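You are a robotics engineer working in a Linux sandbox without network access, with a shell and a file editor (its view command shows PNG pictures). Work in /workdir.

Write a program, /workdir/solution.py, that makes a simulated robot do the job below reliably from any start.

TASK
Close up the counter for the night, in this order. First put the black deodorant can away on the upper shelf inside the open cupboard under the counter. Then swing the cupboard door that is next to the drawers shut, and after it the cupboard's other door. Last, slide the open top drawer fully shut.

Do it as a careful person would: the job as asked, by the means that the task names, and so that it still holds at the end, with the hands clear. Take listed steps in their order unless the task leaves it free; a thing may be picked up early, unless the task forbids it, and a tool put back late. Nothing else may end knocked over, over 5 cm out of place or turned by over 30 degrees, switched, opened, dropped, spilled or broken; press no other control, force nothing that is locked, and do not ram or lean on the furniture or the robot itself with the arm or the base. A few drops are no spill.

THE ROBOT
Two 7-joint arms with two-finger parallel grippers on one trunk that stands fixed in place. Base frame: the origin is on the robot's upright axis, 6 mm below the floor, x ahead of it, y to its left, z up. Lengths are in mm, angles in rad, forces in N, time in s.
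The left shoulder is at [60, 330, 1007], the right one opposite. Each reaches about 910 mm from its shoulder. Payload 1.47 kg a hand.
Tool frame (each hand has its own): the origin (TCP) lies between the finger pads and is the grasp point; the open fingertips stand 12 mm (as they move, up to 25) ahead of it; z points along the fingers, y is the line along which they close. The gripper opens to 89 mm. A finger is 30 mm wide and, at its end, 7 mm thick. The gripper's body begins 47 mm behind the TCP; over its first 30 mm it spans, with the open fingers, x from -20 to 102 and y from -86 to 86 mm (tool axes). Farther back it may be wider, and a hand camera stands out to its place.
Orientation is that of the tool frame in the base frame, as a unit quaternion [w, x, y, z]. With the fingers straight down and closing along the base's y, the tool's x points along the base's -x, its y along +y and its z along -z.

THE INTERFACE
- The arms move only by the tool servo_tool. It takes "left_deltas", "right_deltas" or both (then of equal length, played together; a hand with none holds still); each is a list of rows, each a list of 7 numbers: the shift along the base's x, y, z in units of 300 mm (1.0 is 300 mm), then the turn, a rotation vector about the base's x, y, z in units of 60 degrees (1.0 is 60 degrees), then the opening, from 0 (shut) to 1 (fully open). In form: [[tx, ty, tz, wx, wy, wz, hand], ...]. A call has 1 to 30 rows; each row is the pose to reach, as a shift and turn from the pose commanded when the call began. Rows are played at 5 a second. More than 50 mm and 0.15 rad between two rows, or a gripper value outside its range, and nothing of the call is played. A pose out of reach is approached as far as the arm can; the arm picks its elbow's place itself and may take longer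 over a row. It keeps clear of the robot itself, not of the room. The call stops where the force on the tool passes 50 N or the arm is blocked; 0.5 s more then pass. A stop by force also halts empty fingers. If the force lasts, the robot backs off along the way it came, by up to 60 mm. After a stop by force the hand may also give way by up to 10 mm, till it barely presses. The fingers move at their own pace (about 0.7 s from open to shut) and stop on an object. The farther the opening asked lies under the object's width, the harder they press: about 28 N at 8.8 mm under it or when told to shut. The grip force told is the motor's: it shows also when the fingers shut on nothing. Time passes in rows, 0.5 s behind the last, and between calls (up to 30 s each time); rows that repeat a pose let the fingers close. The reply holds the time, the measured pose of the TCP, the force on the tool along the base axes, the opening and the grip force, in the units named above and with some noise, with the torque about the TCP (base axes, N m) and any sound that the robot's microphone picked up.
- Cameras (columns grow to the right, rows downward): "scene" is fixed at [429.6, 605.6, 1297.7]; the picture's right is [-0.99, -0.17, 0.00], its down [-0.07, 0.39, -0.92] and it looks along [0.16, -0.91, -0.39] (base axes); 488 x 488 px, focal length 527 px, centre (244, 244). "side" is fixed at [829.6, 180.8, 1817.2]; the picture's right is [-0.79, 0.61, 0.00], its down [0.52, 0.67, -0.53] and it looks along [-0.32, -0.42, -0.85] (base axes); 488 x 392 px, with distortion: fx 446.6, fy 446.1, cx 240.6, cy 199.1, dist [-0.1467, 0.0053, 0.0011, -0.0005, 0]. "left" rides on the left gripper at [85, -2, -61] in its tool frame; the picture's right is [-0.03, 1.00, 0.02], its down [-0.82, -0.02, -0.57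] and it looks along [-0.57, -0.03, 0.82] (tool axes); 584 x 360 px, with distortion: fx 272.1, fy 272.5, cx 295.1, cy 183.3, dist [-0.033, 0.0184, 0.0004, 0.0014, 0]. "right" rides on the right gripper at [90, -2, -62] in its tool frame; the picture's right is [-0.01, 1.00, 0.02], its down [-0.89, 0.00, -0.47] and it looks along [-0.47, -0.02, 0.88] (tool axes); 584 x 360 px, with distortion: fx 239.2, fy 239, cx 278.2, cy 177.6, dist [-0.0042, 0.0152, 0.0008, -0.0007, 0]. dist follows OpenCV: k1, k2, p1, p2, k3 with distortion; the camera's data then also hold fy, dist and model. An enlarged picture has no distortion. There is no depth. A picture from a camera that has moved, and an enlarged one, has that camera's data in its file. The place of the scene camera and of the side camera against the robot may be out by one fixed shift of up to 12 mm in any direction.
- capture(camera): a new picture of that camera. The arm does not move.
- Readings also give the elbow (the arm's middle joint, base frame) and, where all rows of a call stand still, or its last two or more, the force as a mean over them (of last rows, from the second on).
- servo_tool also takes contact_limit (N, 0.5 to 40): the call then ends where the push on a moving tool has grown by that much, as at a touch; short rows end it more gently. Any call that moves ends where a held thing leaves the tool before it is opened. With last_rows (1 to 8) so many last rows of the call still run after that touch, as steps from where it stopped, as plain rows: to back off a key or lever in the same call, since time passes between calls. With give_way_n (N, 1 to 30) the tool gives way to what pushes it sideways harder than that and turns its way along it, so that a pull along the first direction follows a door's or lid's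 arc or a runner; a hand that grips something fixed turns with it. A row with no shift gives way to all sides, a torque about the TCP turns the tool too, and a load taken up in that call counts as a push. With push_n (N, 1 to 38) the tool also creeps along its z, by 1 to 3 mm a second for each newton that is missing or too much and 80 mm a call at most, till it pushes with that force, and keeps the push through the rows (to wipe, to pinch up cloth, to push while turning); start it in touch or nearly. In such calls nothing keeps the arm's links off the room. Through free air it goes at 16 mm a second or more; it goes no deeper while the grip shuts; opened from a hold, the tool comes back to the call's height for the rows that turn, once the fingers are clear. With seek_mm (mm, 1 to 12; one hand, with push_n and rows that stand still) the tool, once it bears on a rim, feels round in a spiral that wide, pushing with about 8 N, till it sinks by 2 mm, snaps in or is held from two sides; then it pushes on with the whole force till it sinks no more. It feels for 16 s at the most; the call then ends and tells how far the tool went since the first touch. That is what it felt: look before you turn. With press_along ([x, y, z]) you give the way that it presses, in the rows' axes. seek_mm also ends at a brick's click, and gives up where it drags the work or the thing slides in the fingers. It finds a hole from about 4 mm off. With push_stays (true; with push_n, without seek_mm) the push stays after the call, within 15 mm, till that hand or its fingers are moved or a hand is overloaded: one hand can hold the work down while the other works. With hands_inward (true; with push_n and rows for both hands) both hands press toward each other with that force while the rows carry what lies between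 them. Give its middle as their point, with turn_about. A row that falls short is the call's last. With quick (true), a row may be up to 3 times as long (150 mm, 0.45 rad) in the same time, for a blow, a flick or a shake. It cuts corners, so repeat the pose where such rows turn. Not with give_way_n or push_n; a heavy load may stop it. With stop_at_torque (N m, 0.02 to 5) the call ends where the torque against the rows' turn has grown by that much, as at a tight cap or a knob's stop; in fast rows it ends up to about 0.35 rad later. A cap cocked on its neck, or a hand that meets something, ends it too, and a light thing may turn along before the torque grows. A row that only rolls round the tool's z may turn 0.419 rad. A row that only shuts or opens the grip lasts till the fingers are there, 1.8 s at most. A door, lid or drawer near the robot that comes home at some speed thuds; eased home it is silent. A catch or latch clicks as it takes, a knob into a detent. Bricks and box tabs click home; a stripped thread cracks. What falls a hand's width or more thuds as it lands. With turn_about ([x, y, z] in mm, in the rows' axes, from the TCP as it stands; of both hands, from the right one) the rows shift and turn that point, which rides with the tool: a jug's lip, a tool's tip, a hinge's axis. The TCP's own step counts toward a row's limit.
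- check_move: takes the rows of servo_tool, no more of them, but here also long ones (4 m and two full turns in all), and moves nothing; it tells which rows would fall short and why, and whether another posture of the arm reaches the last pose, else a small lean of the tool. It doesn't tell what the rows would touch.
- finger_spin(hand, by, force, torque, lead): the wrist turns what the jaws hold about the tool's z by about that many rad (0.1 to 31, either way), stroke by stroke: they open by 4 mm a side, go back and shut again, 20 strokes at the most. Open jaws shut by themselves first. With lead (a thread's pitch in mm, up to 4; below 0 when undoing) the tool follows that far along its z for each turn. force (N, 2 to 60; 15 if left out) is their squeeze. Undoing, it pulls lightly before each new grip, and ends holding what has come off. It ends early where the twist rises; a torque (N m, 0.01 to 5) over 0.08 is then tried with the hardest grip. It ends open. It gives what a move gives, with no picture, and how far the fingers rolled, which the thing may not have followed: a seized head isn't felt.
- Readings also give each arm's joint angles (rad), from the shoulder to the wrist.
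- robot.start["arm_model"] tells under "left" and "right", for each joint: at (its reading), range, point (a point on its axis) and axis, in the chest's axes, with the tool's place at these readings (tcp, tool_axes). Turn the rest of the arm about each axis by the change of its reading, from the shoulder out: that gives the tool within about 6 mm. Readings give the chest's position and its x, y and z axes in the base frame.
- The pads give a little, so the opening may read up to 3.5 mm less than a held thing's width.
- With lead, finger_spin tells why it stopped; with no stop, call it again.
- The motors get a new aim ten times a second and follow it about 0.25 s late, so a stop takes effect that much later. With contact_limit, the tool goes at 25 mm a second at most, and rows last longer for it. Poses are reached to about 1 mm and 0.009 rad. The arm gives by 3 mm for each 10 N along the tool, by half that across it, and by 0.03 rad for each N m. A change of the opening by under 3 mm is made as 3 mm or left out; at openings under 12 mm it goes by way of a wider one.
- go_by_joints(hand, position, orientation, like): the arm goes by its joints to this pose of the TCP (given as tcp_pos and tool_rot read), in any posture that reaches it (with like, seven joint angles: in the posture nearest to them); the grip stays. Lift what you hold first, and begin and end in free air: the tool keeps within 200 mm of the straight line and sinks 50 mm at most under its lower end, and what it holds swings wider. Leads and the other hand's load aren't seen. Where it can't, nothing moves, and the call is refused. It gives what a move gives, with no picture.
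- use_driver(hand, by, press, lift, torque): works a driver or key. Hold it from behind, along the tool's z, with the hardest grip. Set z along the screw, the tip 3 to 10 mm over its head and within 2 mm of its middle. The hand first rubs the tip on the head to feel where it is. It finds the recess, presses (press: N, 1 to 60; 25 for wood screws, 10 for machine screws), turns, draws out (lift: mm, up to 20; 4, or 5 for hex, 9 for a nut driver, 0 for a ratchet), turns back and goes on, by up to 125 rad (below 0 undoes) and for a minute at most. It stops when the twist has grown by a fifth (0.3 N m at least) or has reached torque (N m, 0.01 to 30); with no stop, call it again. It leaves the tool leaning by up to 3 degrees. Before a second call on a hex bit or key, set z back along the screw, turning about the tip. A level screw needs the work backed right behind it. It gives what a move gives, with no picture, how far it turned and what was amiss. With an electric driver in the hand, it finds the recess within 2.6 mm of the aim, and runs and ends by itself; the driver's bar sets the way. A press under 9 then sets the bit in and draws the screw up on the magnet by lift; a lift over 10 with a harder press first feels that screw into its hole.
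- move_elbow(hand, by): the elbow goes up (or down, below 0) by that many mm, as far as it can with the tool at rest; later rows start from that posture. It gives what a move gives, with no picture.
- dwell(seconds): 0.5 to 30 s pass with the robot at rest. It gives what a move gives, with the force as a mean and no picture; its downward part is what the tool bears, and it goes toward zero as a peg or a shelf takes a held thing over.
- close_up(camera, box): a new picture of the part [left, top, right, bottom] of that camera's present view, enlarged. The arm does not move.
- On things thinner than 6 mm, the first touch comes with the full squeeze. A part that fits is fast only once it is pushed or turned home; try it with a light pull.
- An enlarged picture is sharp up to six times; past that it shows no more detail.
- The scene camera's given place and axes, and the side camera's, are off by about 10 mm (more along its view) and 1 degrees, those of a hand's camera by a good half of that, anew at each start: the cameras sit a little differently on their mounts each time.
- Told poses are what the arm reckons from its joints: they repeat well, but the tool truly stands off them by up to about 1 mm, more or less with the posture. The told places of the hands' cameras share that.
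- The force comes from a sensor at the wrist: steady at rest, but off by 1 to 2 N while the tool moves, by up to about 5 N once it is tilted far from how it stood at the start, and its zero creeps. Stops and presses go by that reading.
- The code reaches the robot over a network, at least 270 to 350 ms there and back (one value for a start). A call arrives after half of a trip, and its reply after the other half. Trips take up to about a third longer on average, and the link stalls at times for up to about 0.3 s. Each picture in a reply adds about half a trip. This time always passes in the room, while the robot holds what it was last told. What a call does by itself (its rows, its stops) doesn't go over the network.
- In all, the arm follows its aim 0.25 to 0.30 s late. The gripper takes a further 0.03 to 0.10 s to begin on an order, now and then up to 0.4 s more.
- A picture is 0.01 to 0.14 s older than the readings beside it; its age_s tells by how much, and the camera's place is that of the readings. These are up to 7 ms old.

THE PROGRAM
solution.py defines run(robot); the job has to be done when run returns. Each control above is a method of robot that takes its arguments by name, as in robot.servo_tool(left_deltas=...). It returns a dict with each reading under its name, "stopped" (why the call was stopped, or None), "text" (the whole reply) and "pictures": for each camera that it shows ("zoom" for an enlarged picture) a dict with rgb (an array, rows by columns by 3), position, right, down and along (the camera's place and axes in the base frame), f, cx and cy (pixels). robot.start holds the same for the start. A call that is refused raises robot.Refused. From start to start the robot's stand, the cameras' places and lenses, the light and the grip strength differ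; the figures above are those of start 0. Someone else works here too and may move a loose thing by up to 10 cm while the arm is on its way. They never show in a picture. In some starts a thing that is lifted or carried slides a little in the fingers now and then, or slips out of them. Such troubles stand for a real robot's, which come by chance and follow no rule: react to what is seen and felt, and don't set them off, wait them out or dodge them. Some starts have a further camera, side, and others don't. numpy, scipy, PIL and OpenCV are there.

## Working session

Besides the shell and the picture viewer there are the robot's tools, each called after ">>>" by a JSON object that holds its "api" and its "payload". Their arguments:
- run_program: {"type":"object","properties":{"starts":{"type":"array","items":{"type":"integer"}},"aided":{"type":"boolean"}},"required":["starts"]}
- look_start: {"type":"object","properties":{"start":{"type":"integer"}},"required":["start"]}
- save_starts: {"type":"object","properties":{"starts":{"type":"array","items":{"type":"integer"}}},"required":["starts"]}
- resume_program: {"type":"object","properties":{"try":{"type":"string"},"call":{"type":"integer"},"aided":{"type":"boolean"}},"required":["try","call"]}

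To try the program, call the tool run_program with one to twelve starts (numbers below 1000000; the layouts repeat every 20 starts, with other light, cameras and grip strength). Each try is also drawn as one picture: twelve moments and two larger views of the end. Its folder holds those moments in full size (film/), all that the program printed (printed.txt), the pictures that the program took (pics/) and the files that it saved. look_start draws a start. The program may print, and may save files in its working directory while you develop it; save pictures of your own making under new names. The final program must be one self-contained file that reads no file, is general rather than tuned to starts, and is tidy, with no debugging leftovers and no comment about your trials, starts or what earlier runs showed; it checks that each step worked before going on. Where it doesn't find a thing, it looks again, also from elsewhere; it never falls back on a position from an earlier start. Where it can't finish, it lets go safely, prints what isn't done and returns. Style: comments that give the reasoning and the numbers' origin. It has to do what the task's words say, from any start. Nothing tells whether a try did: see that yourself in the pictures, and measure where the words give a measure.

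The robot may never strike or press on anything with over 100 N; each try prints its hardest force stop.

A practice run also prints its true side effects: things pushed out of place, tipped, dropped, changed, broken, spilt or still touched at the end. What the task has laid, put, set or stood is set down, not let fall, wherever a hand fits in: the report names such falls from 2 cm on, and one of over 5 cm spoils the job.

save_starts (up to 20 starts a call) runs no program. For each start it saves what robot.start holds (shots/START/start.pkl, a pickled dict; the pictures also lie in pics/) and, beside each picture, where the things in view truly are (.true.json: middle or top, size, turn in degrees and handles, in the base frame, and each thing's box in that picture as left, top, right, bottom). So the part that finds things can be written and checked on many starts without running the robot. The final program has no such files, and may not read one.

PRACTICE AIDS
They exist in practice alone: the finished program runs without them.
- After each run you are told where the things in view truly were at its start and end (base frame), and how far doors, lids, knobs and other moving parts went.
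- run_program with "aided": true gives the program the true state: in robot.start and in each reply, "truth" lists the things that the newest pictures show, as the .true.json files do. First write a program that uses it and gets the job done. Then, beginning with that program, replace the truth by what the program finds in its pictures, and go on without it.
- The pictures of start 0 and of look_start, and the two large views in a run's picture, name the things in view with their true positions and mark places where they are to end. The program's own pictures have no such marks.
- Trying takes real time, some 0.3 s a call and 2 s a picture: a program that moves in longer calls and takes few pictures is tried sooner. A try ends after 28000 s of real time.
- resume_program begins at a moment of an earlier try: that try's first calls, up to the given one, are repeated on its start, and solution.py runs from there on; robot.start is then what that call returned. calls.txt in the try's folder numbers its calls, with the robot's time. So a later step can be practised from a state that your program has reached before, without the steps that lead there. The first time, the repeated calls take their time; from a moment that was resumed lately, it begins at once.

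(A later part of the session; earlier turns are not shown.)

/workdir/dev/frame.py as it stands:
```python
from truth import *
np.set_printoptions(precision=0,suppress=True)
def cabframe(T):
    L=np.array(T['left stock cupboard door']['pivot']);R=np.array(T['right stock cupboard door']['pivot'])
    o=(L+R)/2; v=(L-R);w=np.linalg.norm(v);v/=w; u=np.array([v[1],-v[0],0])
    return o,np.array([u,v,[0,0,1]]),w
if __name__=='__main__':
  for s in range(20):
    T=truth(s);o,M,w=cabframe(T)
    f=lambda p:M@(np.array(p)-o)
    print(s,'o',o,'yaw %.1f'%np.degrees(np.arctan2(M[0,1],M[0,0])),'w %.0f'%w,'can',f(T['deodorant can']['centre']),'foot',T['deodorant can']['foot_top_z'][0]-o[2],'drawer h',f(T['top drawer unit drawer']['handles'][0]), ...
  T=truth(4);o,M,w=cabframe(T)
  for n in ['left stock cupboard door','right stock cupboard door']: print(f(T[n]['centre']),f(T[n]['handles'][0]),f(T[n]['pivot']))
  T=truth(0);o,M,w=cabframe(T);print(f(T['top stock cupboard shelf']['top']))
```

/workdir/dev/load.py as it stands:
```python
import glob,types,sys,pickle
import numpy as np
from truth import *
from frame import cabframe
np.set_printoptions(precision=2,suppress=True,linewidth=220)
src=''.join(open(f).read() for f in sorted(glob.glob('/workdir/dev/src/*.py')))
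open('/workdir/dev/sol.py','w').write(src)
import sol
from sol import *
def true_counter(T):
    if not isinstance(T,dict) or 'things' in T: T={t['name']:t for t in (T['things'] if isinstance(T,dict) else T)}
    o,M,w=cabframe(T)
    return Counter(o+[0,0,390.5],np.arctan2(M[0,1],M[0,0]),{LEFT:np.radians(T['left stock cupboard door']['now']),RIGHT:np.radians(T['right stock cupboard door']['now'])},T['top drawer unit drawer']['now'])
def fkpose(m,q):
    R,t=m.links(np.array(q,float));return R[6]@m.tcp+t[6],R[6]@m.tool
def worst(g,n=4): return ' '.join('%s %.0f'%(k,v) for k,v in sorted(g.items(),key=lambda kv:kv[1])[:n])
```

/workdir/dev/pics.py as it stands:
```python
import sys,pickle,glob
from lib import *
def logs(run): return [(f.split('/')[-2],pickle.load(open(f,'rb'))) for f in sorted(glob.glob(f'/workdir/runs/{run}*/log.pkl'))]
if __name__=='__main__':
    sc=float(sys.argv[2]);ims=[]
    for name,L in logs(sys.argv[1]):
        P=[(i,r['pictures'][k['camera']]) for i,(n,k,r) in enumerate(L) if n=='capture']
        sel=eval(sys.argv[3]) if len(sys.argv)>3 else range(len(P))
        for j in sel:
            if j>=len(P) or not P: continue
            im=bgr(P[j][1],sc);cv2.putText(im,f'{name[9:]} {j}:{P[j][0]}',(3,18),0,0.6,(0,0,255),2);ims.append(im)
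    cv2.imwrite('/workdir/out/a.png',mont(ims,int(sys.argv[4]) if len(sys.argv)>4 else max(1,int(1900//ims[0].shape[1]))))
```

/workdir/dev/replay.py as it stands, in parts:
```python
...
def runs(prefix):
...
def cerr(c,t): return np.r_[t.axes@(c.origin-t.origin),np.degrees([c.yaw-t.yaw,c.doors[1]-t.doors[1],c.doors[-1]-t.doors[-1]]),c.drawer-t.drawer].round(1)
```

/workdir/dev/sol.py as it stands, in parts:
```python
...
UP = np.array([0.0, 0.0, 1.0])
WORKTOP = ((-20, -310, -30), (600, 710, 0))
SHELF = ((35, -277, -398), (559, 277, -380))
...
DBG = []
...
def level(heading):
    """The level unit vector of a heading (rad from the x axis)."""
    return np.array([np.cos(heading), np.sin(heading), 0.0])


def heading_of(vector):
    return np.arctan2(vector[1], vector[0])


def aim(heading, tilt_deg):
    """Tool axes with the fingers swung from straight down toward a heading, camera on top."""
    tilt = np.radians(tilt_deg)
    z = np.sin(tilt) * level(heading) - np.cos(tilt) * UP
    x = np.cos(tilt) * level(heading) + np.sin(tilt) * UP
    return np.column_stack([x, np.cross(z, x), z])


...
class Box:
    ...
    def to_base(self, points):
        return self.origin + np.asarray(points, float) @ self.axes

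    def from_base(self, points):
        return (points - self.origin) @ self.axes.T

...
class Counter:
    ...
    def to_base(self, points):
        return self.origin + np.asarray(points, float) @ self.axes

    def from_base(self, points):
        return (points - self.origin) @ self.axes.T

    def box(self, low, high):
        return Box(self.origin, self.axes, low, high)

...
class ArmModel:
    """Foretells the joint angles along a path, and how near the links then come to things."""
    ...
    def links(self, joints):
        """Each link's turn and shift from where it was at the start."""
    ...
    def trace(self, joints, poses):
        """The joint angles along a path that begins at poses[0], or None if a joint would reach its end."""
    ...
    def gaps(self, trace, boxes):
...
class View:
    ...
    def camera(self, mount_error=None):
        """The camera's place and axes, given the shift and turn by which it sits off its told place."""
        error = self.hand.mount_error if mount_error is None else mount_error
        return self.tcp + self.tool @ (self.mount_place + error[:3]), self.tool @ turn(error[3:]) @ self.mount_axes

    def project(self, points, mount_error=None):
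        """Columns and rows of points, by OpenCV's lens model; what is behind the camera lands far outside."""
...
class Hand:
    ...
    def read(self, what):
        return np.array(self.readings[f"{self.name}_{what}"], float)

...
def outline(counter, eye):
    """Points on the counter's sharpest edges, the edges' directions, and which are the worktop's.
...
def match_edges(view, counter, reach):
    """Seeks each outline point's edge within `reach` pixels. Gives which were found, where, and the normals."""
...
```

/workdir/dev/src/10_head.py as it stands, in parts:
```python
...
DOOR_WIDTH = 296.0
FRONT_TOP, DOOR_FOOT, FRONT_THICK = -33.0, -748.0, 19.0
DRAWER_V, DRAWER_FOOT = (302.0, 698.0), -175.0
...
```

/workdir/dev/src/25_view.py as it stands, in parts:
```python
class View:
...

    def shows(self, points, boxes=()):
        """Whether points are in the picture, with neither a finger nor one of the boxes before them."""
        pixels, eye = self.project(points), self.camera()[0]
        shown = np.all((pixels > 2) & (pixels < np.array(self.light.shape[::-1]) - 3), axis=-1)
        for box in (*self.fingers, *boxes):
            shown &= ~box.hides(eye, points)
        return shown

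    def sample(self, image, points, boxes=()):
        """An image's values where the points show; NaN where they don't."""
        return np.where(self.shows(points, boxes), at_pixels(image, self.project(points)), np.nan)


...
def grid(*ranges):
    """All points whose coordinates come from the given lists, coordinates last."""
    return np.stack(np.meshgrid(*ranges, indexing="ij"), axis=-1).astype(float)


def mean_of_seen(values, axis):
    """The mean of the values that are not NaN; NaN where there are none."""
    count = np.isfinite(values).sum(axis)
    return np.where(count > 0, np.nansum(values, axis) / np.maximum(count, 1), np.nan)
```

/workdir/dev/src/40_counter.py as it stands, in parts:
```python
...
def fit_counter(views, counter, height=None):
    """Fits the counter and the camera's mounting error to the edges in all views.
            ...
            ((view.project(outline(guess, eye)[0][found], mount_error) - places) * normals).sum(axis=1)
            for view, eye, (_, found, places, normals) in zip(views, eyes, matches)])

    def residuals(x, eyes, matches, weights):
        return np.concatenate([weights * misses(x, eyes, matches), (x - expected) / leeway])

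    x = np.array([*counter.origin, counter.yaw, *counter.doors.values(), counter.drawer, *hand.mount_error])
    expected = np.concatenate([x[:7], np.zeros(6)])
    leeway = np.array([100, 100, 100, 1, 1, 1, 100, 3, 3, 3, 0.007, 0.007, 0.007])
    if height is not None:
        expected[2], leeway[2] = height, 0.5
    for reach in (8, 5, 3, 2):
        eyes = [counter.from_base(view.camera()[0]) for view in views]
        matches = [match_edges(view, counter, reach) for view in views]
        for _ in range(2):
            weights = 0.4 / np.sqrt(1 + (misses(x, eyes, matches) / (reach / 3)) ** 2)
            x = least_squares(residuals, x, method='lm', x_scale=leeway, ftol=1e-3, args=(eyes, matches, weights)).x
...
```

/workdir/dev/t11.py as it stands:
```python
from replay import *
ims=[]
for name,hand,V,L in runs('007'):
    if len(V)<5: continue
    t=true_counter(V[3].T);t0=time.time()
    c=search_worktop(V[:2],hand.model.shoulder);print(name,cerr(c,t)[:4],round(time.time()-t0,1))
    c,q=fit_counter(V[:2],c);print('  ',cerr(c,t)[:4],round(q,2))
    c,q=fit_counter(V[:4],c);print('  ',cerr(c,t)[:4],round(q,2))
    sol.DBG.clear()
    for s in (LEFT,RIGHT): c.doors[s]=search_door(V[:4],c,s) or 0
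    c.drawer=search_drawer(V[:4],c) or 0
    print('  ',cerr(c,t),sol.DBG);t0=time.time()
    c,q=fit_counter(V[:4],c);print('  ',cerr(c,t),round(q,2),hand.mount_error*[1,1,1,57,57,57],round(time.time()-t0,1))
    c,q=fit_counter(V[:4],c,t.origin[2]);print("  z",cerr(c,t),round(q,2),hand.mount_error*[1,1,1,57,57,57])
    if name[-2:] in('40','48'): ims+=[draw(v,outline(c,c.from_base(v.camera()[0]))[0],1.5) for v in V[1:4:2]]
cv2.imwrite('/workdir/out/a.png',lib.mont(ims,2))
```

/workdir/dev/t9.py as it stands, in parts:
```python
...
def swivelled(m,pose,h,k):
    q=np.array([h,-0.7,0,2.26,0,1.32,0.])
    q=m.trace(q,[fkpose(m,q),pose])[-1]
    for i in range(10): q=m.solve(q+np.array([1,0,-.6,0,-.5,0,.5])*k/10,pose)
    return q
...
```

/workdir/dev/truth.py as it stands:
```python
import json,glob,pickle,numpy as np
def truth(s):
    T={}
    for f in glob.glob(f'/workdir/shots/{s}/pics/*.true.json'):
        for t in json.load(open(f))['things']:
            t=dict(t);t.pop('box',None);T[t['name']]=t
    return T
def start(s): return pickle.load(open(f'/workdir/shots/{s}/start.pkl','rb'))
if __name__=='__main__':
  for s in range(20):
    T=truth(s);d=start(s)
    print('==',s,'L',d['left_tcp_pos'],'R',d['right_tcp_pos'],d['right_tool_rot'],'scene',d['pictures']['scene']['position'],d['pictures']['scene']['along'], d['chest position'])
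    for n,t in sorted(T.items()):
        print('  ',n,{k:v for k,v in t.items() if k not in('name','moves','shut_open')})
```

```bash
cd /workdir/dev && cat > calib.py <<'E'
from replay import *
import sys
# per-edge signed residuals in mm (outward +) with true counter, fitted mount error
names=['front']*40+['end']*25+['back']*15+sum([[n]*12 for n in('L0','L1','R0','R1','D0','D1')],[])
names=np.array(names);U=['front','end','back','L0','L1','R0','R1','D0','D1'];idx=np.array([U.index(n) for n in names])
data=[]
for name,hand,V,L in runs(sys.argv[1]):
    if len(V)<5: continue
    t=true_counter(V[3].T);data.append((name,hand,V[:4],t))
off=np.zeros(len(U)+3)
def pts(v,t,off):
    p,w,wood=outline(t,t.from_base(v.camera()[0]));p=p+np.cross(w,UP)*off[idx][:,None];p[~wood,2]+=off[-3];p[wood&(p[:,2]<t.origin[2]-10),2]+=off[-2];return p
def res(v,t,m,off,e):
    _,f,pl,n=m;px=v.project(pts(v,t,off)[f],e[:6]);px=(px-v.centre)*(1+e[6])+v.centre
    return ((px-pl)*n).sum(1)+off[-1]
E=np.zeros((len(data),7));lee=np.array([3,3,3,.007,.007,.007,float(sys.argv[2])])
for reach in (8,6,5,5):
    M=[[match_edges(v,t,reach) for v in V] for _,_,V,t in data]
    def F(x):
        o=x[:len(off)];e=x[len(off):].reshape(-1,7)
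        r=np.concatenate([res(v,d[3],m,o,ee) for d,ms,ee in zip(data,M,e) for v,m in zip(d[2],ms)])
        return np.r_[np.sign(r)*np.sqrt(np.log1p(r*r)),(e/lee).ravel(),o/20]
    x=least_squares(F,np.r_[off,E.ravel()],x_scale=np.r_[np.ones(len(off)),np.tile(lee,len(data))],max_nfev=8).x
    off=x[:len(off)];E=x[len(off):].reshape(-1,7)
    for d,e in zip(data,E): d[1].mount_error=e[:6]
print(dict(zip(U+['topz','under','px'],off.round(1).tolist())))
for d,ms,e in zip(data,M,E):
    print(d[0],e*[1,1,1,57,57,57,100])
    for v,m in zip(d[2],ms):
        r=res(v,d[3],m,off,e);i=idx[m[1]]
        print('    ',' '.join('%s %.1f/%.1f'%(U[k],np.median(r[i==k]),np.median(abs(r[i==k]-np.median(r[i==k])))) for k in range(9) if (i==k).sum()>3))
E
python3 calib.py 007 0.00001; python3 calib.py 007 0.02 | grep -v '^   '
```

```text
{'front': 8.8, 'end': -9.0, 'back': -24.2, 'L0': -3.2, 'L1': 0.1, 'R0': -1.9, 'R1': -1.7, 'D0': -3.0, 'D1': 0.3, 'topz': -0.4, 'under': 2.2, 'px': 0.7}
007_start40 [ 0.09  2.93  2.54  0.26  0.06  0.1  -0.  ]
     front -0.1/0.2 L0 0.0/0.0 L1 0.3/0.0 D0 -0.0/0.1 D1 0.5/0.0
     front -0.1/0.3 end 0.3/0.4 L0 -0.1/0.1 L1 0.3/0.0 R0 0.2/0.1 R1 0.2/0.1 D0 -0.1/0.3 D1 0.0/0.1
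     front -0.2/0.2 back 0.5/0.0
     front -0.1/0.2 end -0.3/0.2 L0 0.1/0.0 L1 -0.3/0.0 R0 0.3/0.1 R1 -0.2/0.0 D0 -0.4/0.3 D1 -0.5/0.5
007_start44 [ 3.8  -1.97 -7.19 -0.89 -0.04  0.5  -0.  ]
     front -0.2/0.1 D0 0.3/0.1 D1 0.5/0.0
     front 0.0/0.2 end 0.4/0.2 R0 0.2/0.3 R1 -0.3/0.2 D0 0.1/0.2 D1 0.2/0.0
     front 0.2/0.2 back -1.3/0.0
     front 0.3/0.2 end -0.1/0.1 L0 0.3/0.2 L1 -0.1/0.0 R0 -0.2/0.1 R1 0.1/0.0 D0 0.6/0.0 D1 -0.2/0.0
007_start47 [-6.26 -4.55  7.33 -0.46 -0.07 -0.38  0.  ]
     front -0.5/0.1 end -0.0/0.3 L0 0.1/0.1 L1 0.3/0.1 R0 0.2/0.1 R1 0.1/0.0 D0 0.3/0.3 D1 0.2/0.2
     front -0.4/0.1 end -0.6/0.2 L0 0.4/0.0 L1 0.2/0.0
     front -0.0/0.1
     front 0.5/0.1 end -0.2/0.1 L0 -0.0/0.1 L1 0.2/0.0 R0 -0.2/0.1 R1 0.2/0.0 D0 0.5/0.0 D1 -0.4/0.1
007_start48 [-1.11 -2.51 -9.44  0.29  0.24  0.28 -0.  ]
     front 0.1/0.3 end -0.1/0.3 back 0.1/0.2 R0 0.6/0.0 R1 -0.5/0.0 D0 -0.2/0.0 D1 0.2/0.2
     front -0.3/0.3 end -0.2/0.2 back -0.1/0.3 L0 -0.2/0.1 L1 -0.3/0.0
     front -0.2/0.2 back 0.3/0.1
     front -0.0/0.1 end 0.5/0.4 L0 -0.2/0.1 L1 -0.3/0.1 R0 -0.0/0.2 R1 -0.1/0.2 D0 0.1/0.0 D1 -0.2/0.0
007_start55 [ 0.28  5.57  2.37 -0.3  -0.51  0.57  0.  ]
     front 0.1/0.2 end -0.1/0.2 L0 -0.1/0.0 L1 -0.2/0.0 D0 -0.4/0.3 D1 0.0/0.0
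     front 0.5/0.3 end 0.5/0.1 back 0.1/0.0
     front 0.4/0.2 back -0.1/0.1
     front 0.1/0.2 end -0.2/0.2 L0 -0.2/0.2 L1 -0.3/0.0 R0 -0.3/0.0 R1 0.1/0.1 D0 -0.7/0.8 D1 -0.7/0.7
{'front': 9.0, 'end': -8.6, 'back': -22.9, 'L0': -3.0, 'L1': 0.1, 'R0': -2.1, 'R1': -1.4, 'D0': -2.8, 'D1': 0.4, 'topz': -0.5, 'under': 2.8, 'px': 0.6}
007_start40 [-0.45  3.5   2.88  0.29  0.09  0.12 -0.17]
007_start44 [ 3.36 -0.8  -4.95 -0.79 -0.12  0.58 -0.48]
007_start47 [-5.17 -3.8   5.55 -0.42 -0.03 -0.36  0.36]
007_start48 [-1.29 -2.   -8.76  0.31  0.22  0.31 -0.19]
007_start55 [-0.13  5.85  2.23 -0.29 -0.46  0.59 -0.07]
```

```bash
cd /workdir/dev && sed -i 's/^WORKTOP = .*/WORKTOP = ((-29, -301, -30), (577, 700, 0))/; s/-33.0, -748.0, 19.0/-33.0, -745.0, 18.0/' src/10_head.py && python3 t11.py | sed 's/np.float64//g' | grep -v '^   \[.\{15,28\}\] 0'; cat t9.py; python3 - <<'E'
from load import *
for s in range(20):
    d=start(s);t=true_counter(truth(s));print(s,np.round(d['left_tcp_pos']),np.round(d['left_joint angles'][::6],1),np.round(d['right_tcp_pos']),np.round(d['right_joint angles'][::6],1),t.from_base(np.array(d['right_tcp_pos'])).round(),t.from_base(np.array([60,-330,1007.])).round(),round(np.degrees(t.yaw)))
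E
```

```text
007_start40 [-8.5 -1.8  0.5  1.4] 1.0
   [ -2.8   0.3   2.   -0.   -1.  -93.5   2. ] [('door', (0.86), (-0.02)), ('door', (0.34), (0.08)), ('drawer', (0.99), (0.06))]
   [ -1.4  -0.6   0.9  -0.1  -0.1 -93.5   0.3] 0.95 [0.74 0.39 0.51 0.14 0.14 0.05] 0.4
  z [ -1.2  -0.2   0.   -0.   -0.  -93.5   0.4] 0.95 [0.57 0.14 1.19 0.18 0.13 0.02]
007_start44 [-12.7  21.3  11.5   1.2] 1.1
   [ 3.1  6.3 -9.8  0.8  0.   0.   2.2] [('door', (0.86), (-0.0)), ('door', (0.97), (0.0)), ('drawer', (0.98), (0.0))]
   [ 2.6  7.1 -9.4  0.8 -0.1 -0.   0.9] 0.95 [ 2.68 -2.73 -0.13  0.02 -0.18  0.19] 0.4
  z [-1.2  6.2 -0.2  0.4 -1.6 -0.2 -0.5] 0.9 [ 3.64 -1.22 -5.21 -0.3  -0.13  0.37]
007_start47 [-5.4 -0.1  3.5 -0.4] 1.1
   [-0.7 -3.1  6.1 -0.1  0.5 -0.5  0. ] [('door', (0.98), (0.02)), ('door', (0.54), (0.07)), ('drawer', (0.99), (0.26))]
   [-1.5 -3.4  8.  -0.2 -0.1 -0.4  0.4] 0.95 [-0.74 -0.47 -0.06 -0.37  0.09 -0.2 ] 0.4
  z [ 1.5 -2.4  0.2 -0.1  0.7 -0.2  1. ] 0.93 [-1.99 -1.54  5.86 -0.24  0.06 -0.31]
007_start48 [-0.1  1.1  3.5  1.4] 1.0
   [ 4.4 -2.2 -9.1 -0.   0.3 -0.7  0.1] [('door', (0.98), (0.11)), ('door', (0.61), (-0.0)), ('drawer', (1.0), (0.12))]
   [ 3.3 -0.5 -8.3  0.   0.2 -0.2  0.9] 0.94 [-0.45 -2.65 -1.52  0.42  0.04  0.27] 0.4
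  z [ 0.5 -2.1 -0.2 -0.2 -0.4 -0.5  0.1] 0.94 [ 1.11 -1.6  -7.75  0.21  0.15  0.39]
007_start55 [-10.6 -15.7  12.5   1.4] 1.2
   [ -1.2   2.2  -1.4   0.6  -0.5 -92.3   2. ] [('door', (0.93), (-0.03)), ('door', (0.22), (0.0)), ('drawer', (1.0), (0.25))]
   [ -2.1   2.7  -0.3   0.5  -0.  -92.3   0.8] 0.92 [-0.05  1.19  0.61 -0.06 -0.32  0.12] 0.5
  z [ -2.1   2.5  -0.    0.5  -0.  -92.3   0.8] 0.92 [ 0.01  1.26  0.29 -0.07 -0.31  0.12]
from load import *
def swivelled(m,pose,h,k):
    q=np.array([h,-0.7,0,2.26,0,1.32,0.])
    q=m.trace(q,[fkpose(m,q),pose])[-1]
    for i in range(10): q=m.solve(q+np.array([1,0,-.6,0,-.5,0,.5])*k/10,pose)
    return q
if __name__=='__main__':
 for tl in [5,-8,-15]:
  print('TILT',tl)
  for s in [0,1,4,7,8,13,15]:
    c=true_counter(truth(s));m=ArmModel(start(s),'right');S=m.shoulder;sh=c.from_base(S);B=c.to_base
    parts=c.parts();parts.pop('shelf');h=heading_of(B([0,50,0])-S);ready=(S+330*level(h)+120*UP,aim(h,15));out=[]
    for k in [-0.35,-0.15,0,0.15,0.35]:
      q=swivelled(m,ready,h,k);lift=(B([138,100,130]),aim(c.yaw,48));q=m.trace(q,[ready,lift])[-1];res=[]
      for v,ud,dv,dh in itertools.product([90],[-185 if tl<0 else -175],[-40,0,40],[-15,0,15]):
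        vd=sh[1]+(v-sh[1])*(ud-sh[0])/(115-sh[0])+dv
        h1=heading_of(c.to_base([ud,vd,0])-S)+np.radians(dh);h2=c.yaw
        path=[lift,(B([ud,vd,100]),aim(h1,0)),(B([ud,vd,-80]),aim(h1,tl)),(B([ud+15,vd,-190]),aim(h1,tl+3)),(B([-90,vd,-260]),aim(h1,15)),(B([-10,(v+vd)/2,-285]),aim((h1+h2)/2,37)),(B([115,v,-315]),aim(h2,48)),(B([115,v,-349]),aim(h2,48))]
        tr=m.trace(q,path)
        if tr is None: continue
        g=m.gaps(tr,parts);j=np.abs(np.diff(tr,axis=0)).max();res.append((min(min(g.values()),35)-100*max(0,j-.2),worst(g,1),j))
      r=max(res);out.append('%s j%.2f (med %.2f)'%(r[1],r[2],np.median([r[2] for r in res])))
    print(s,' | '.join(out))
0 [ 320.  -22. 1226.] [ 0.8 -2.2] [ 374. -472. 1133.] [-1.1  2.5] [-141.  -57.  228.] [-474. -144.  102.] -39
1 [ 318.   35. 1143.] [ 0.7 -2.3] [ 328. -214. 1153.] [ 1.1 -2.4] [-220.   10.  260.] [-498.  -77.  114.] 6
2 [ 376.  109. 1172.] [ 0.7 -2.5] [ 363. -147. 1137.] [ 1.1 -2.4] [-153.   -9.  227.] [-468. -172.   98.] 4
3 [ 320.   -8. 1192.] [ 0.8 -2.2] [ 357. -532. 1127.] [-0.9  2.4] [-166. -161.  234.] [-484.    7.  114.] -6
4 [ 390.  -42. 1101.] [ 0.7 -2.3] [ 370. -445. 1164.] [-1.   2.5] [-159.  165.  270.] [-473.   61.  112.] -39
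5 [ 319.  -33. 1173.] [ 0.9 -2.2] [ 455. -449. 1131.] [-1.3  2.6] [ -91. -112.  234.] [-494.  -20.  110.] -4
6 [ 320.  -21. 1138.] [ 0.8 -2.2] [ 309. -345. 1222.] [-1.1  2.5] [-233.  -26.  330.] [-482.  -19.  116.] -2
7 [ 319.   34. 1140.] [ 0.6 -2.3] [ 314. -234. 1226.] [ 1.2 -2.4] [-187.   -5.  324.] [-445.  -88.  104.] 3
8 [ 389.  -44. 1108.] [ 0.8 -2.3] [ 445. -480. 1134.] [-1.5  2.5] [-50. -87. 232.] [-450.   19.  104.] -6
9 [ 370.  129. 1133.] [ 1.  -2.5] [ 329. -213. 1183.] [ 1.2 -2.4] [-179.  -51.  287.] [-452. -157.  112.] 2
10 [ 383.   82. 1201.] [ 0.6 -2.5] [ 325. -219. 1189.] [ 1.2 -2.4] [-195.  -38.  296.] [-463. -140.  114.] 2
11 [ 392.    2. 1168.] [ 0.6 -2.4] [ 323. -404. 1165.] [-1.   2.5] [-193.  -86.  264.] [-462.  -41.  106.] -6
12 [ 320.   10. 1215.] [ 0.7 -2.3] [ 332. -322. 1169.] [ 1.1 -2.6] [-188.  -58.  273.] [-460.  -39.  112.] 6
13 [ 391.   -3. 1165.] [ 0.6 -2.3] [ 440. -462. 1159.] [-1.5  2.5] [ -54. -179.  264.] [-446.  -88.  112.] -6
14 [ 391.  -20. 1127.] [ 0.6 -2.3] [ 403. -331. 1150.] [ 1.5 -2.4] [-118.  -46.  249.] [-460.  -64.  106.] -3
15 [ 352.  173. 1149.] [ 1.  -2.5] [ 351. -173. 1140.] [ 1.1 -2.4] [-175.  -71.  247.] [-454. -247.  114.] -4
16 [ 429.  486. 1206.] [-1.7  2.5] [ 410. -399. 1164.] [-1.3  2.6] [-125. -123.  272.] [-475.  -60.  114.] -1
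17 [ 382.   87. 1156.] [ 0.7 -2.5] [ 312. -236. 1230.] [ 1.2 -2.4] [-209.    6.  330.] [-468.  -65.  106.] 5
18 [ 391.  -10. 1156.] [ 0.6 -2.3] [ 291. -262. 1222.] [ 1.2 -2.4] [-256.   16.  330.] [-486.  -56.  116.] -1
19 [ 384.   77. 1167.] [ 0.7 -2.5] [ 316. -232. 1147.] [ 1.1 -2.4] [-204.    9.  239.] [-467.  -67.  100.] 5
```

```bash
cd /workdir/dev && python3 pics.py 005 0.6 "range(6,22)" 4
```

```text
(no output)
```

View /workdir/out/a.png

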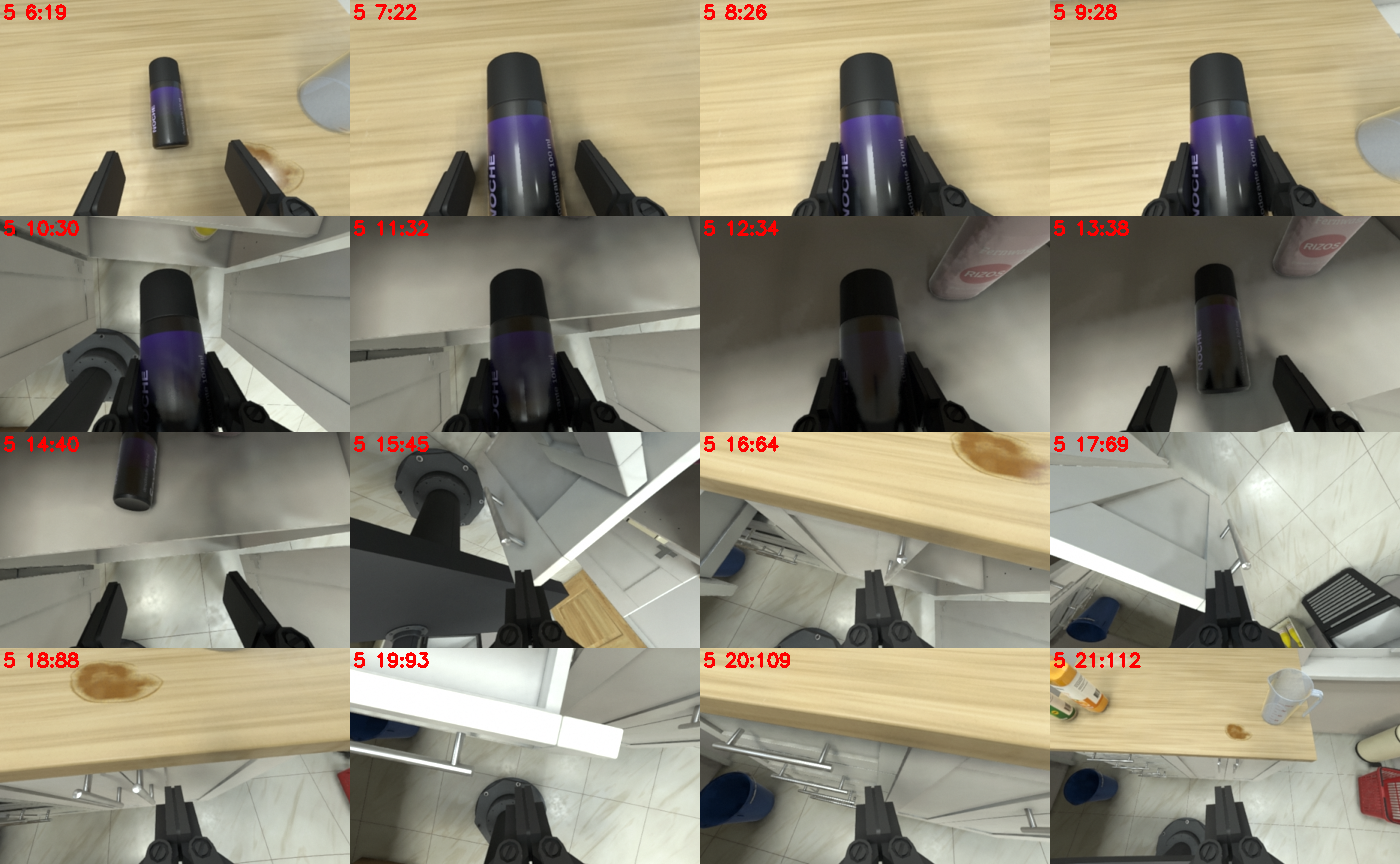

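```bash
cd /workdir/dev && cat > t12.py <<'E'
from load import *
from t9 import swivelled
from multiprocessing import Pool
def one(a):
    tilt,U,s=a
    c=true_counter(truth(s));m=ArmModel(start(s),'right');S=m.shoulder;sh=c.from_base(S);B=c.to_base
    parts=c.parts();parts.pop('shelf');h=heading_of(B([0,50,0])-S);ready=(S+330*level(h)+120*UP,aim(h,15));out=[]
    for k in [-0.35,-0.15,0,0.15,0.35]:
      q=swivelled(m,ready,h,k);A=aim(c.yaw,tilt);g=B([138,100,31]);lift=(B([138,100,130]),A)
      tr=m.trace(q,[ready,(g-90*A[:,2]+30*UP,A),(g,A),lift])
      if tr is None: out.append('nograsp');continue
      q=tr[-1];res=[]
      if k==0: gr=worst(m.gaps(tr,parts),1)
      for v,ud,dv,dh in itertools.product([90],[-190],[-40,0,40],[-15,0,15]):
        vd=sh[1]+(v-sh[1])*(ud-sh[0])/(U-sh[0])+dv
        h1=heading_of(c.to_base([ud,vd,0])-S)+np.radians(dh);h2=c.yaw
        path=[lift,(B([ud,vd,100]),aim(h1,0)),(B([ud,vd,-80]),aim(h1,-10)),(B([ud+15,vd,-190]),aim(h1,-7)),(B([-100,vd,-260]),aim(h1,15)),(B([-15,(v+vd)/2,-290]),aim((h1+h2)/2,tilt-11)),(B([U,v,-320]),aim(h2,tilt)),(B([U,v,-349]),aim(h2,tilt))]
        tr=m.trace(q,path)
        if tr is None: continue
        g=m.gaps(tr,parts);j=np.abs(np.diff(tr,axis=0)).max();res.append((min(min(g.values()),35)-100*max(0,j-.2),worst(g,1),j))
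      if not res: out.append('none');continue
      r=max(res);out.append('%s j%.2f'%(r[1],r[2]))
    return f'{tilt} {U} s{s} [{gr}] '+' | '.join(out)
if __name__=='__main__':
    for l in Pool().map(one,[(t,U,s) for t,U in((48,115),(48,100),(55,105),(62,105)) for s in [1,4,7,8,15]]): print(l)
E
nproc; OMP_NUM_THREADS=1 python3 t12.py
```

```text
2multiprocessing.pool.RemoteTraceback: 
"""
Traceback (most recent call last):
  File "/workdir/dev/t12.py", line 23, in one
    return f'{tilt} {U} s{s} [{gr}] '+' | '.join(out)
                               ^^
UnboundLocalError: cannot access local variable 'gr' where it is not associated with a value
"""

The above exception was the direct cause of the following exception:

Traceback (most recent call last):
  File "/workdir/dev/t12.py", line 25, in <module>
    for l in Pool().map(one,[(t,U,s) for t,U in((48,115),(48,100),(55,105),(62,105)) for s in [1,4,7,8,15]]): print(l)
             ~~~~~~~~~~^^^^^^^^^^^^^^^^^^^^^^^^^^^^^^^^^^^^^^^^^^^^^^^^^^^^^^^^^^^^^^^^^^^^^^^^^^^^^^^^^^^^^
UnboundLocalError: cannot access local variable 'gr' where it is not associated with a value
```

```bash
cd /workdir && ls runs/005_start5/film; python3 -c "
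import cv2
a=cv2.imread('runs/005_start5/film.png');print(a.shape);cv2.imwrite('out/b.png',a[a.shape[0]//2:])"
```

```text
00_0s.png
01_21s.png
02_34s.png
03_58s.png
04_77s.png
05_91s.png
06_110s.png
07_122s.png
08_145s.png
09_172s.png
10_193s.png
11_217s.png
(1000, 1280, 3)
```

View /workdir/out/b.png

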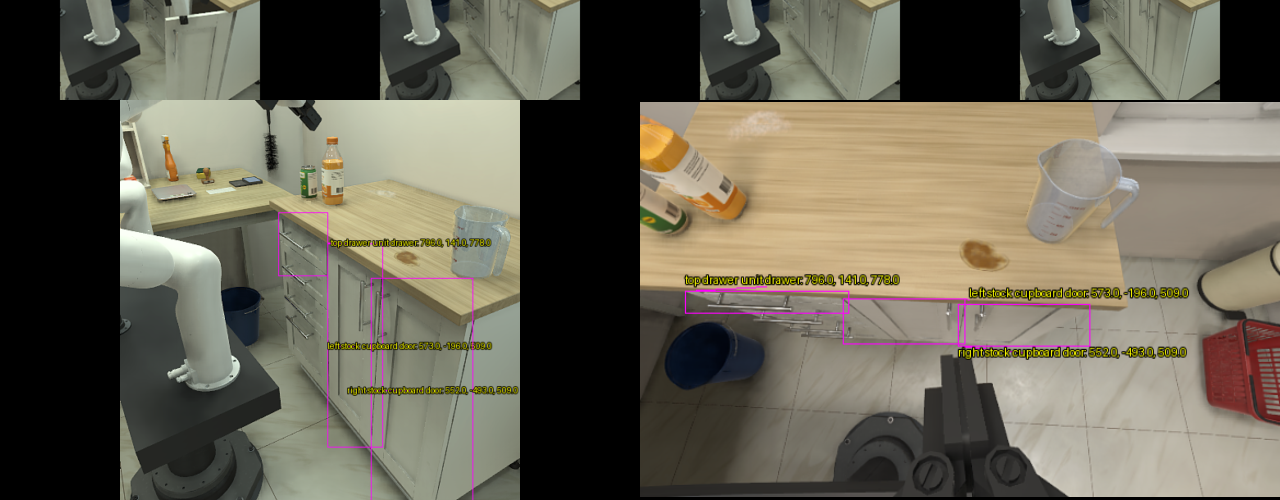

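```bash
cd /workdir/dev && sed -i "s/ready=(S+330\*level(h)+120\*UP,aim(h,15));out=\[\]/&;gr='-'/" t12.py && OMP_NUM_THREADS=1 python3 t12.py
```

```text
48 115 s1 [worktop 42] none | worktop 29 j0.34 | worktop 37 j0.24 | worktop 37 j0.19 | worktop 50 j0.19
48 115 s4 [worktop 42] nograsp | nograsp | left door 19 j0.56 | worktop 34 j0.31 | worktop 29 j0.18
48 115 s7 [worktop 42] worktop 40 j0.40 | worktop -14 j0.29 | worktop 39 j0.39 | worktop 38 j0.25 | worktop 29 j0.17
48 115 s8 [worktop 42] worktop 29 j0.35 | worktop -19 j0.28 | worktop -18 j0.44 | left door 25 j0.38 | worktop 18 j0.16
48 115 s15 [worktop 42] worktop -24 j0.22 | worktop 32 j0.26 | worktop 50 j0.17 | worktop 50 j0.16 | worktop 36 j0.15
48 100 s1 [worktop 42] none | worktop 29 j0.35 | worktop 37 j0.24 | worktop 37 j0.19 | worktop 50 j0.19
48 100 s4 [worktop 42] nograsp | nograsp | left door 14 j0.56 | worktop 35 j0.31 | worktop 31 j0.15
48 100 s7 [worktop 42] worktop 45 j0.40 | worktop -8 j0.30 | worktop 39 j0.39 | worktop 39 j0.25 | worktop 30 j0.17
48 100 s8 [worktop 42] worktop 25 j0.32 | worktop -23 j0.30 | worktop -23 j0.47 | worktop 28 j0.38 | worktop 22 j0.16
48 100 s15 [worktop 42] worktop -18 j0.22 | worktop 33 j0.26 | worktop 50 j0.17 | worktop 50 j0.19 | worktop 36 j0.17
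55 105 s1 [worktop 31] worktop 29 j0.47 | worktop -1 j0.47 | worktop 9 j0.27 | worktop 36 j0.35 | worktop 36 j0.26
55 105 s4 [-] none | none | nograsp | nograsp | nograsp
55 105 s7 [worktop 31] worktop 39 j0.31 | worktop 39 j0.41 | worktop 37 j0.54 | worktop 4 j0.31 | worktop 30 j0.31
55 105 s8 [worktop 31] worktop 23 j0.50 | worktop 25 j0.36 | worktop 30 j0.31 | worktop 25 j0.40 | worktop 17 j0.41
55 105 s15 [worktop 31] worktop -1 j0.20 | worktop 33 j0.50 | worktop 36 j0.24 | worktop 36 j0.18 | worktop 44 j0.23
62 105 s1 [worktop 19] worktop 29 j0.29 | worktop 29 j0.41 | worktop 29 j0.53 | worktop 14 j0.33 | worktop 29 j0.36
62 105 s4 [worktop 19] none | plate 5 j0.43 | plate -8 j0.48 | none | nograsp
62 105 s7 [worktop 19] worktop 39 j0.29 | worktop 30 j0.31 | plate 28 j0.38 | plate 24 j0.44 | plate 24 j0.45
62 105 s8 [worktop 19] none | worktop 19 j0.42 | worktop 22 j0.43 | left door 25 j0.43 | worktop 32 j0.65
62 105 s15 [worktop 19] worktop 44 j0.37 | worktop 8 j0.23 | right door 29 j0.45 | right door 52 j0.31 | right door 43 j0.25
```

```bash
cd /workdir/dev && cat > t13.py <<'E'
from replay import *
from t9 import swivelled
def swivel(m,q):
    R,t=m.links(np.array(q));a=R[3]@m.axes[3];w=R[5]@m.points[5]+t[5]-m.shoulder
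    w=w-a*(a@w);w/=np.linalg.norm(w);n=np.cross(UP,w);n/=np.linalg.norm(n)
    a=a*np.sign(a@n);return np.degrees(np.arctan2(np.cross(a,n)@w,a@n))
if __name__=='__main__':
  for name,hand,V,L in runs('00[57]'):
    m=hand.model;q=None;o=[]
    for n,k,r in L:
        if 'right_joint angles' not in r: continue
        if n=='move_elbow': o.append('%.0f->%.0f(dz %.0f)'%(swivel(m,q),swivel(m,r['right_joint angles']),r['right_elbow'][2]-e))
        q=r['right_joint angles'];e=r['right_elbow'][2]
    print(name,*o)
  for s in (4,8,15):
    c=true_counter(truth(s));m=ArmModel(start(s),'right');S=m.shoulder;B=c.to_base;h=heading_of(B([0,50,0])-S)
    rd=lambda h:(S+330*level(h)+120*UP,aim(h,15));lift=(B([138,100,130]),aim(c.yaw,48))
    print(s,'k',[(k,round(swivel(m,swivelled(m,rd(h),h,k))),round(swivel(m,m.trace(swivelled(m,rd(h),h,k),[rd(h),lift])[-1]))) for k in(0,.15,.35)])
    print(s,'d',[(d,round(swivel(m,m.trace(swivelled(m,rd(h+d),h+d,0),[rd(h+d),rd(h+d/2),rd(h)])[-1]))) for d in(0.3,.6,.9)])
E
python3 t13.py; sed -i 's/in((48,115),(48,100),(55,105),(62,105))/in((40,100),(44,100))/; s/\[-0.35,-0.15,0,0.15,0.35\]/[0,0.15,0.25,0.35,0.5]/' t12.py; OMP_NUM_THREADS=1 python3 t12.py
```

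```text
005_start5 40->18(dz 16) 18->18(dz 0) 49->13(dz 35) -9->-9(dz 1) -23->-14(dz 6)
007_start40 3->3(dz -1) -3->-3(dz 0)
007_start41
007_start44 9->9(dz 0) -9->-9(dz 0)
007_start47 -16->-16(dz 0) -4->-4(dz 0)
007_start48 46->14(dz 25) 11->11(dz 0)
007_start55 -19->-19(dz 1) -2->-2(dz -1)
4 k [(0, 0, 0), (0.15, -7, 0), (0.35, -16, 1)]
4 d [(0.3, -7), (0.6, -15), (0.9, -22)]
8 k [(0, 0, 0), (0.15, -7, 0), (0.35, -16, 0)]
8 d [(0.3, -7), (0.6, -15), (0.9, -22)]
15 k [(0, 0, -5), (0.15, -7, -1), (0.35, -16, 4)]
15 d [(0.3, -7), (0.6, -15), (0.9, -22)]
40 100 s1 [worktop 55] worktop 50 j0.15 | worktop 50 j0.14 | worktop 50 j0.14 | worktop 50 j0.14 | worktop 48 j0.14
40 100 s4 [worktop 55] worktop 36 j0.16 | worktop 34 j0.15 | worktop 33 j0.15 | worktop 32 j0.17 | worktop 32 j0.25
40 100 s7 [worktop 55] worktop 48 j0.17 | worktop 39 j0.16 | worktop 37 j0.16 | worktop 30 j0.16 | worktop 24 j0.17
40 100 s8 [worktop 55] worktop 33 j0.16 | worktop 29 j0.16 | worktop 28 j0.16 | worktop 25 j0.16 | worktop 20 j0.17
40 100 s15 [worktop 55] worktop 50 j0.16 | worktop 50 j0.18 | worktop 50 j0.15 | worktop 50 j0.20 | worktop 36 j0.19
44 100 s1 [worktop 49] worktop 50 j0.17 | worktop 50 j0.16 | worktop 50 j0.15 | worktop 50 j0.14 | worktop 48 j0.14
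44 100 s4 [worktop 49] worktop 35 j0.23 | worktop 37 j0.17 | worktop 35 j0.16 | worktop 35 j0.15 | worktop 35 j0.15
44 100 s7 [worktop 49] worktop 35 j0.22 | worktop 39 j0.17 | worktop 32 j0.16 | worktop 30 j0.16 | worktop 21 j0.16
44 100 s8 [worktop 49] worktop 33 j0.29 | worktop 29 j0.18 | worktop 28 j0.16 | worktop 24 j0.16 | worktop 18 j0.16
44 100 s15 [worktop 49] worktop 50 j0.17 | worktop 50 j0.15 | worktop 50 j0.18 | worktop 36 j0.15 | worktop 36 j0.22
```

```bash
cd /workdir/dev && sed -i 's/in((40,100),(44,100))/in((40,100),(35,100))/; s/\[0,0.15,0.25,0.35,0.5\]/[-.5,-.35,-.2,-.1,0,.2,.4]/' t12.py; OMP_NUM_THREADS=1 python3 t12.py | sed 's/worktop/w/g'
```

```text
40 100 s1 [w 55] w -38 j0.41 | w 37 j0.46 | w 37 j0.18 | w 50 j0.17 | w 50 j0.15 | w 50 j0.14 | w 50 j0.14
40 100 s4 [w 55] w -34 j0.45 | w 21 j0.35 | w 34 j0.24 | w 38 j0.20 | w 36 j0.16 | w 33 j0.15 | w 31 j0.18
40 100 s7 [w 55] w -28 j0.23 | w 38 j0.56 | w 38 j0.29 | w 38 j0.18 | w 48 j0.17 | w 39 j0.16 | w 30 j0.16
40 100 s8 [w 55] w -26 j0.28 | w 23 j0.63 | w 31 j0.32 | w 31 j0.19 | w 33 j0.16 | w 28 j0.16 | w 24 j0.16
40 100 s15 [w 55] w -40 j0.29 | w 15 j0.34 | w 32 j0.22 | w 50 j0.18 | w 50 j0.16 | w 50 j0.15 | w 36 j0.15
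35 100 s1 [w 59] w -2 j0.63 | w 26 j0.27 | w 31 j0.17 | w 31 j0.16 | w 31 j0.15 | w 31 j0.15 | w 31 j0.15
35 100 s4 [w 59] w 12 j0.53 | w 20 j0.26 | w 30 j0.16 | w 31 j0.16 | w 31 j0.15 | w 30 j0.15 | w 29 j0.17
35 100 s7 [w 59] w -14 j0.63 | w 19 j0.40 | w 31 j0.20 | w 31 j0.17 | w 31 j0.16 | w 31 j0.16 | w 31 j0.16
35 100 s8 [w 59] w -52 j0.53 | w 14 j0.38 | w 27 j0.19 | w 27 j0.18 | w 27 j0.16 | w 25 j0.16 | w 20 j0.17
35 100 s15 [w 59] w -19 j0.49 | w -0 j0.29 | w 28 j0.18 | w 31 j0.16 | w 31 j0.15 | w 31 j0.15 | w 31 j0.16
```

```bash
cd /workdir/dev && cat > src/50_things.py <<'E'


class Can:
    """The can as a cylinder that lies on its side, on a surface at height `floor`."""

    def __init__(self, x, y, heading, length, radius, floor):
        self.middle = np.array([x, y, floor + radius])
        self.heading, self.length, self.radius = heading, length, radius

    def rims(self):
        angles = np.linspace(0, 2 * np.pi, 24, endpoint=False)[:, None]
        ring = self.middle + self.radius * (np.cos(angles) * level(self.heading + np.pi / 2) + np.sin(angles) * UP)
        half = level(self.heading) * self.length / 2
        return np.vstack([ring - half, ring + half])

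    def lies_as(self, other):
        return np.linalg.norm(self.middle - other.middle) < 9 and abs(np.sin(self.heading - other.heading)) < 0.1


def outside_hull(pixels, corners):
    """How far each pixel lies outside the convex hull of the corners (below 0 inside it)."""
    hull = corners[cv2.convexHull(corners.astype(np.float32), returnPoints=False).ravel()]
    sides = np.roll(hull, -1, axis=0) - hull
    normals = sides[:, ::-1] * [1, -1] / (np.linalg.norm(sides, axis=1, keepdims=True) + 1e-9)
    return (pixels @ normals.T - (hull * normals).sum(axis=1)).max(axis=1)


def fit_can(view, rim, patch, floor):
    """Fits the can's silhouette to a dark patch's rim (pixels); `patch` holds its points at half the can's height.

    Gives the can and how badly it fits: the mean miss in mm, plus what its size is off by.
    """
    middle = patch.mean(axis=0)
    mm_per_pixel = (middle - view.camera()[0]) @ view.camera()[1][:, 2] / view.focal[0]

    def residuals(x):
        misses = outside_hull(rim, view.project(Can(*x, floor).rims())) * mm_per_pixel
        return np.concatenate([misses, [(x[3] - CAN_LENGTH) / 6, (x[4] - CAN_RADIUS) / 1.5]])

    long_way = heading_of(np.linalg.eigh(np.cov(patch[:, :2].T))[1][:, 1])
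    fit = least_squares(residuals, [*middle[:2], long_way, CAN_LENGTH, CAN_RADIUS], loss="soft_l1",
                        x_scale=[10, 10, 0.2, 10, 3], max_nfev=40)
    odd_size = 10 * max(abs(fit.x[3] / CAN_LENGTH - 1), abs(fit.x[4] / CAN_RADIUS - 1))
    return Can(*fit.x, floor), np.abs(fit.fun[:-2]).mean() + odd_size


def find_can(view, counter, surface):
    """The can on the worktop or on the shelf (`surface` is that part's corners), or None."""
    low, high = np.array(surface, float)
    floor = counter.origin[2] + high[2]
    points = view.points_at(floor + CAN_RADIUS)
    local = counter.from_base(points)[..., :2]
    area = np.all((local > low[:2]) & (local < high[:2]), axis=-1) & view.shows(points, [counter.box(*WORKTOP)])
    if area.sum() < 2000:
        return None
    ground = np.median(view.light[area])
    dark = (view.light < ground - 0.55) & (view.green < np.median(view.green[area]) + 0.12)
    if surface is WORKTOP:
        wood = np.median(view.warmth[area])
        dark = dark & (view.warmth < wood - 0.08) | (view.warmth < wood - 0.5)
    dark = cv2.morphologyEx((dark & area).astype(np.uint8), cv2.MORPH_CLOSE, np.ones((5, 5), np.uint8))
    dark = cv2.morphologyEx(dark, cv2.MORPH_OPEN, np.ones((3, 3), np.uint8))
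    well_inside = ndimage.binary_erosion(area, iterations=3)
    fits = []
    for contour in cv2.findContours(dark, cv2.RETR_EXTERNAL, cv2.CHAIN_APPROX_NONE)[0]:
        if cv2.contourArea(contour) < 150:
            continue
        patch = cv2.fillPoly(np.zeros_like(dark), [cv2.convexHull(contour)], 1) > 0
        rim = np.argwhere(patch & ~ndimage.binary_erosion(patch) & well_inside)[:, ::-1]
        if len(rim) > 40:
            fits.append(fit_can(view, rim.astype(float), points[patch], floor))
    DBG.append(('can', sorted(round(float(f[1]), 1) for f in fits)))
    can, misfit = min(fits, key=lambda fit: fit[1], default=(None, np.inf))
    return can if misfit < 3.5 else None


def standing_things(views, counter):
    """Boxes round what stands on the worktop: places where an upright column shows no wood in any view."""
    cell = 10
    us, vs = np.arange(-20, 450, cell), np.arange(-290, 690, cell)
    points = counter.to_base(grid(us, vs, np.arange(5, 110, 15)))
    wooden = []
    for view in views:
        warmth = view.sample(view.warmth, points)
        if np.isfinite(warmth[..., 0]).mean() > 0.2:
            off = np.abs(warmth - np.nanmedian(warmth[..., 0]))
            wooden.append(np.where(np.isfinite(off), off < 0.08, np.nan))
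    taken = np.nan_to_num(mean_of_seen(wooden, 0), nan=1).mean(axis=-1) < 0.12
    patches = ndimage.find_objects(ndimage.label(ndimage.binary_opening(taken))[0])
    return {f"thing {i}": counter.box((us[u][0] - cell, vs[v][0] - cell, 0), (us[u][-1] + cell, vs[v][-1] + cell, 160))
            for i, (u, v) in enumerate(patches)}
E
python3 - <<'E'
p='/workdir/dev/src/25_view.py';s=open(p).read()
s=s.replace('''    def shows(self''','''    def points_at(self, height):
        """For each pixel, the point at that height which it shows; far away if its ray doesn't go down."""
        rows, columns = self.light.shape
        bent = (grid(range(rows), range(columns))[..., ::-1] - self.centre) / self.focal
        straight = cv2.undistortPoints(bent.reshape(-1, 1, 2), np.eye(3), self.dist).reshape(rows, columns, 2)
        eye, axes = self.camera()
        rays = straight @ axes.T[:2] + axes[:, 2]
        return eye + rays * (height - eye[2]) / np.minimum(rays[..., 2:], -1e-3)

    def shows(self''')
open(p,'w').write(s)
p='/workdir/dev/src/40_counter.py';s=open(p).read()
s=s.replace("100, 3, 3, 3, 0.007, 0.007, 0.007]","100, 4, 4, 5, 0.008, 0.008, 0.008]")
open(p,'w').write(s)
E
cat >> replay.py <<'E'
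def canerr(can,T,c):
    if can is None: return None
    d=T['deodorant can'];h=np.radians(d['yaw']-90);m=np.array(d['centre'])
    if 'deodorant cap' in T: a=np.array(T['deodorant cap']['centre'])-m;m=m+5.7*a/np.linalg.norm(a)
    return np.r_[c.axes@(can.middle-m),np.degrees(np.arctan(np.tan(can.heading-h))),can.length-d['size'][2]-11.5,can.radius-d['size'][0]/2].round(1)
E
cat > t14.py <<'E'
from replay import *
for name,hand,V,L in runs('00[57]'):
    if len(V)<5: continue
    t=true_counter(V[3].T)
    c,q=fit_counter(V[:4],t);print(name,cerr(c,t),[n for n in V[3].T if 'deod' in n])
    for i,v in enumerate(V[:8]):
        sol.DBG.clear();t0=time.time();can=find_can(v,c,WORKTOP);print('  ',i,canerr(can,v.T,t),sol.DBG,round(time.time()-t0,2))
    if len(V)>12:
      for i in(12,13):
        v=V[i];sol.DBG.clear();can=find_can(v,c,SHELF);print('  ',i,canerr(can,v.T,t),sol.DBG)
    print([(b.low[:2].tolist(),b.high[:2].tolist()) for b in standing_things(V[:4],c).values()],t.from_base(np.array(V[3].T['measuring jug']['centre'])))
E
python3 t14.py
```

```text
005_start5 [ 0.7 -4.   0.8 -0.2  0.3 -0.4  0.5] ['deodorant can', 'deodorant cap']Traceback (most recent call last):
  File "/workdir/dev/t14.py", line 7, in <module>
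    sol.DBG.clear();t0=time.time();can=find_can(v,c,WORKTOP);print('  ',i,canerr(can,v.T,t),sol.DBG,round(time.time()-t0,2))
                                       ~~~~~~~~^^^^^^^^^^^^^
  File "/workdir/dev/sol.py", line 571, in find_can
    points = view.points_at(floor + CAN_RADIUS)
                                    ^^^^^^^^^^
NameError: name 'CAN_RADIUS' is not defined
```

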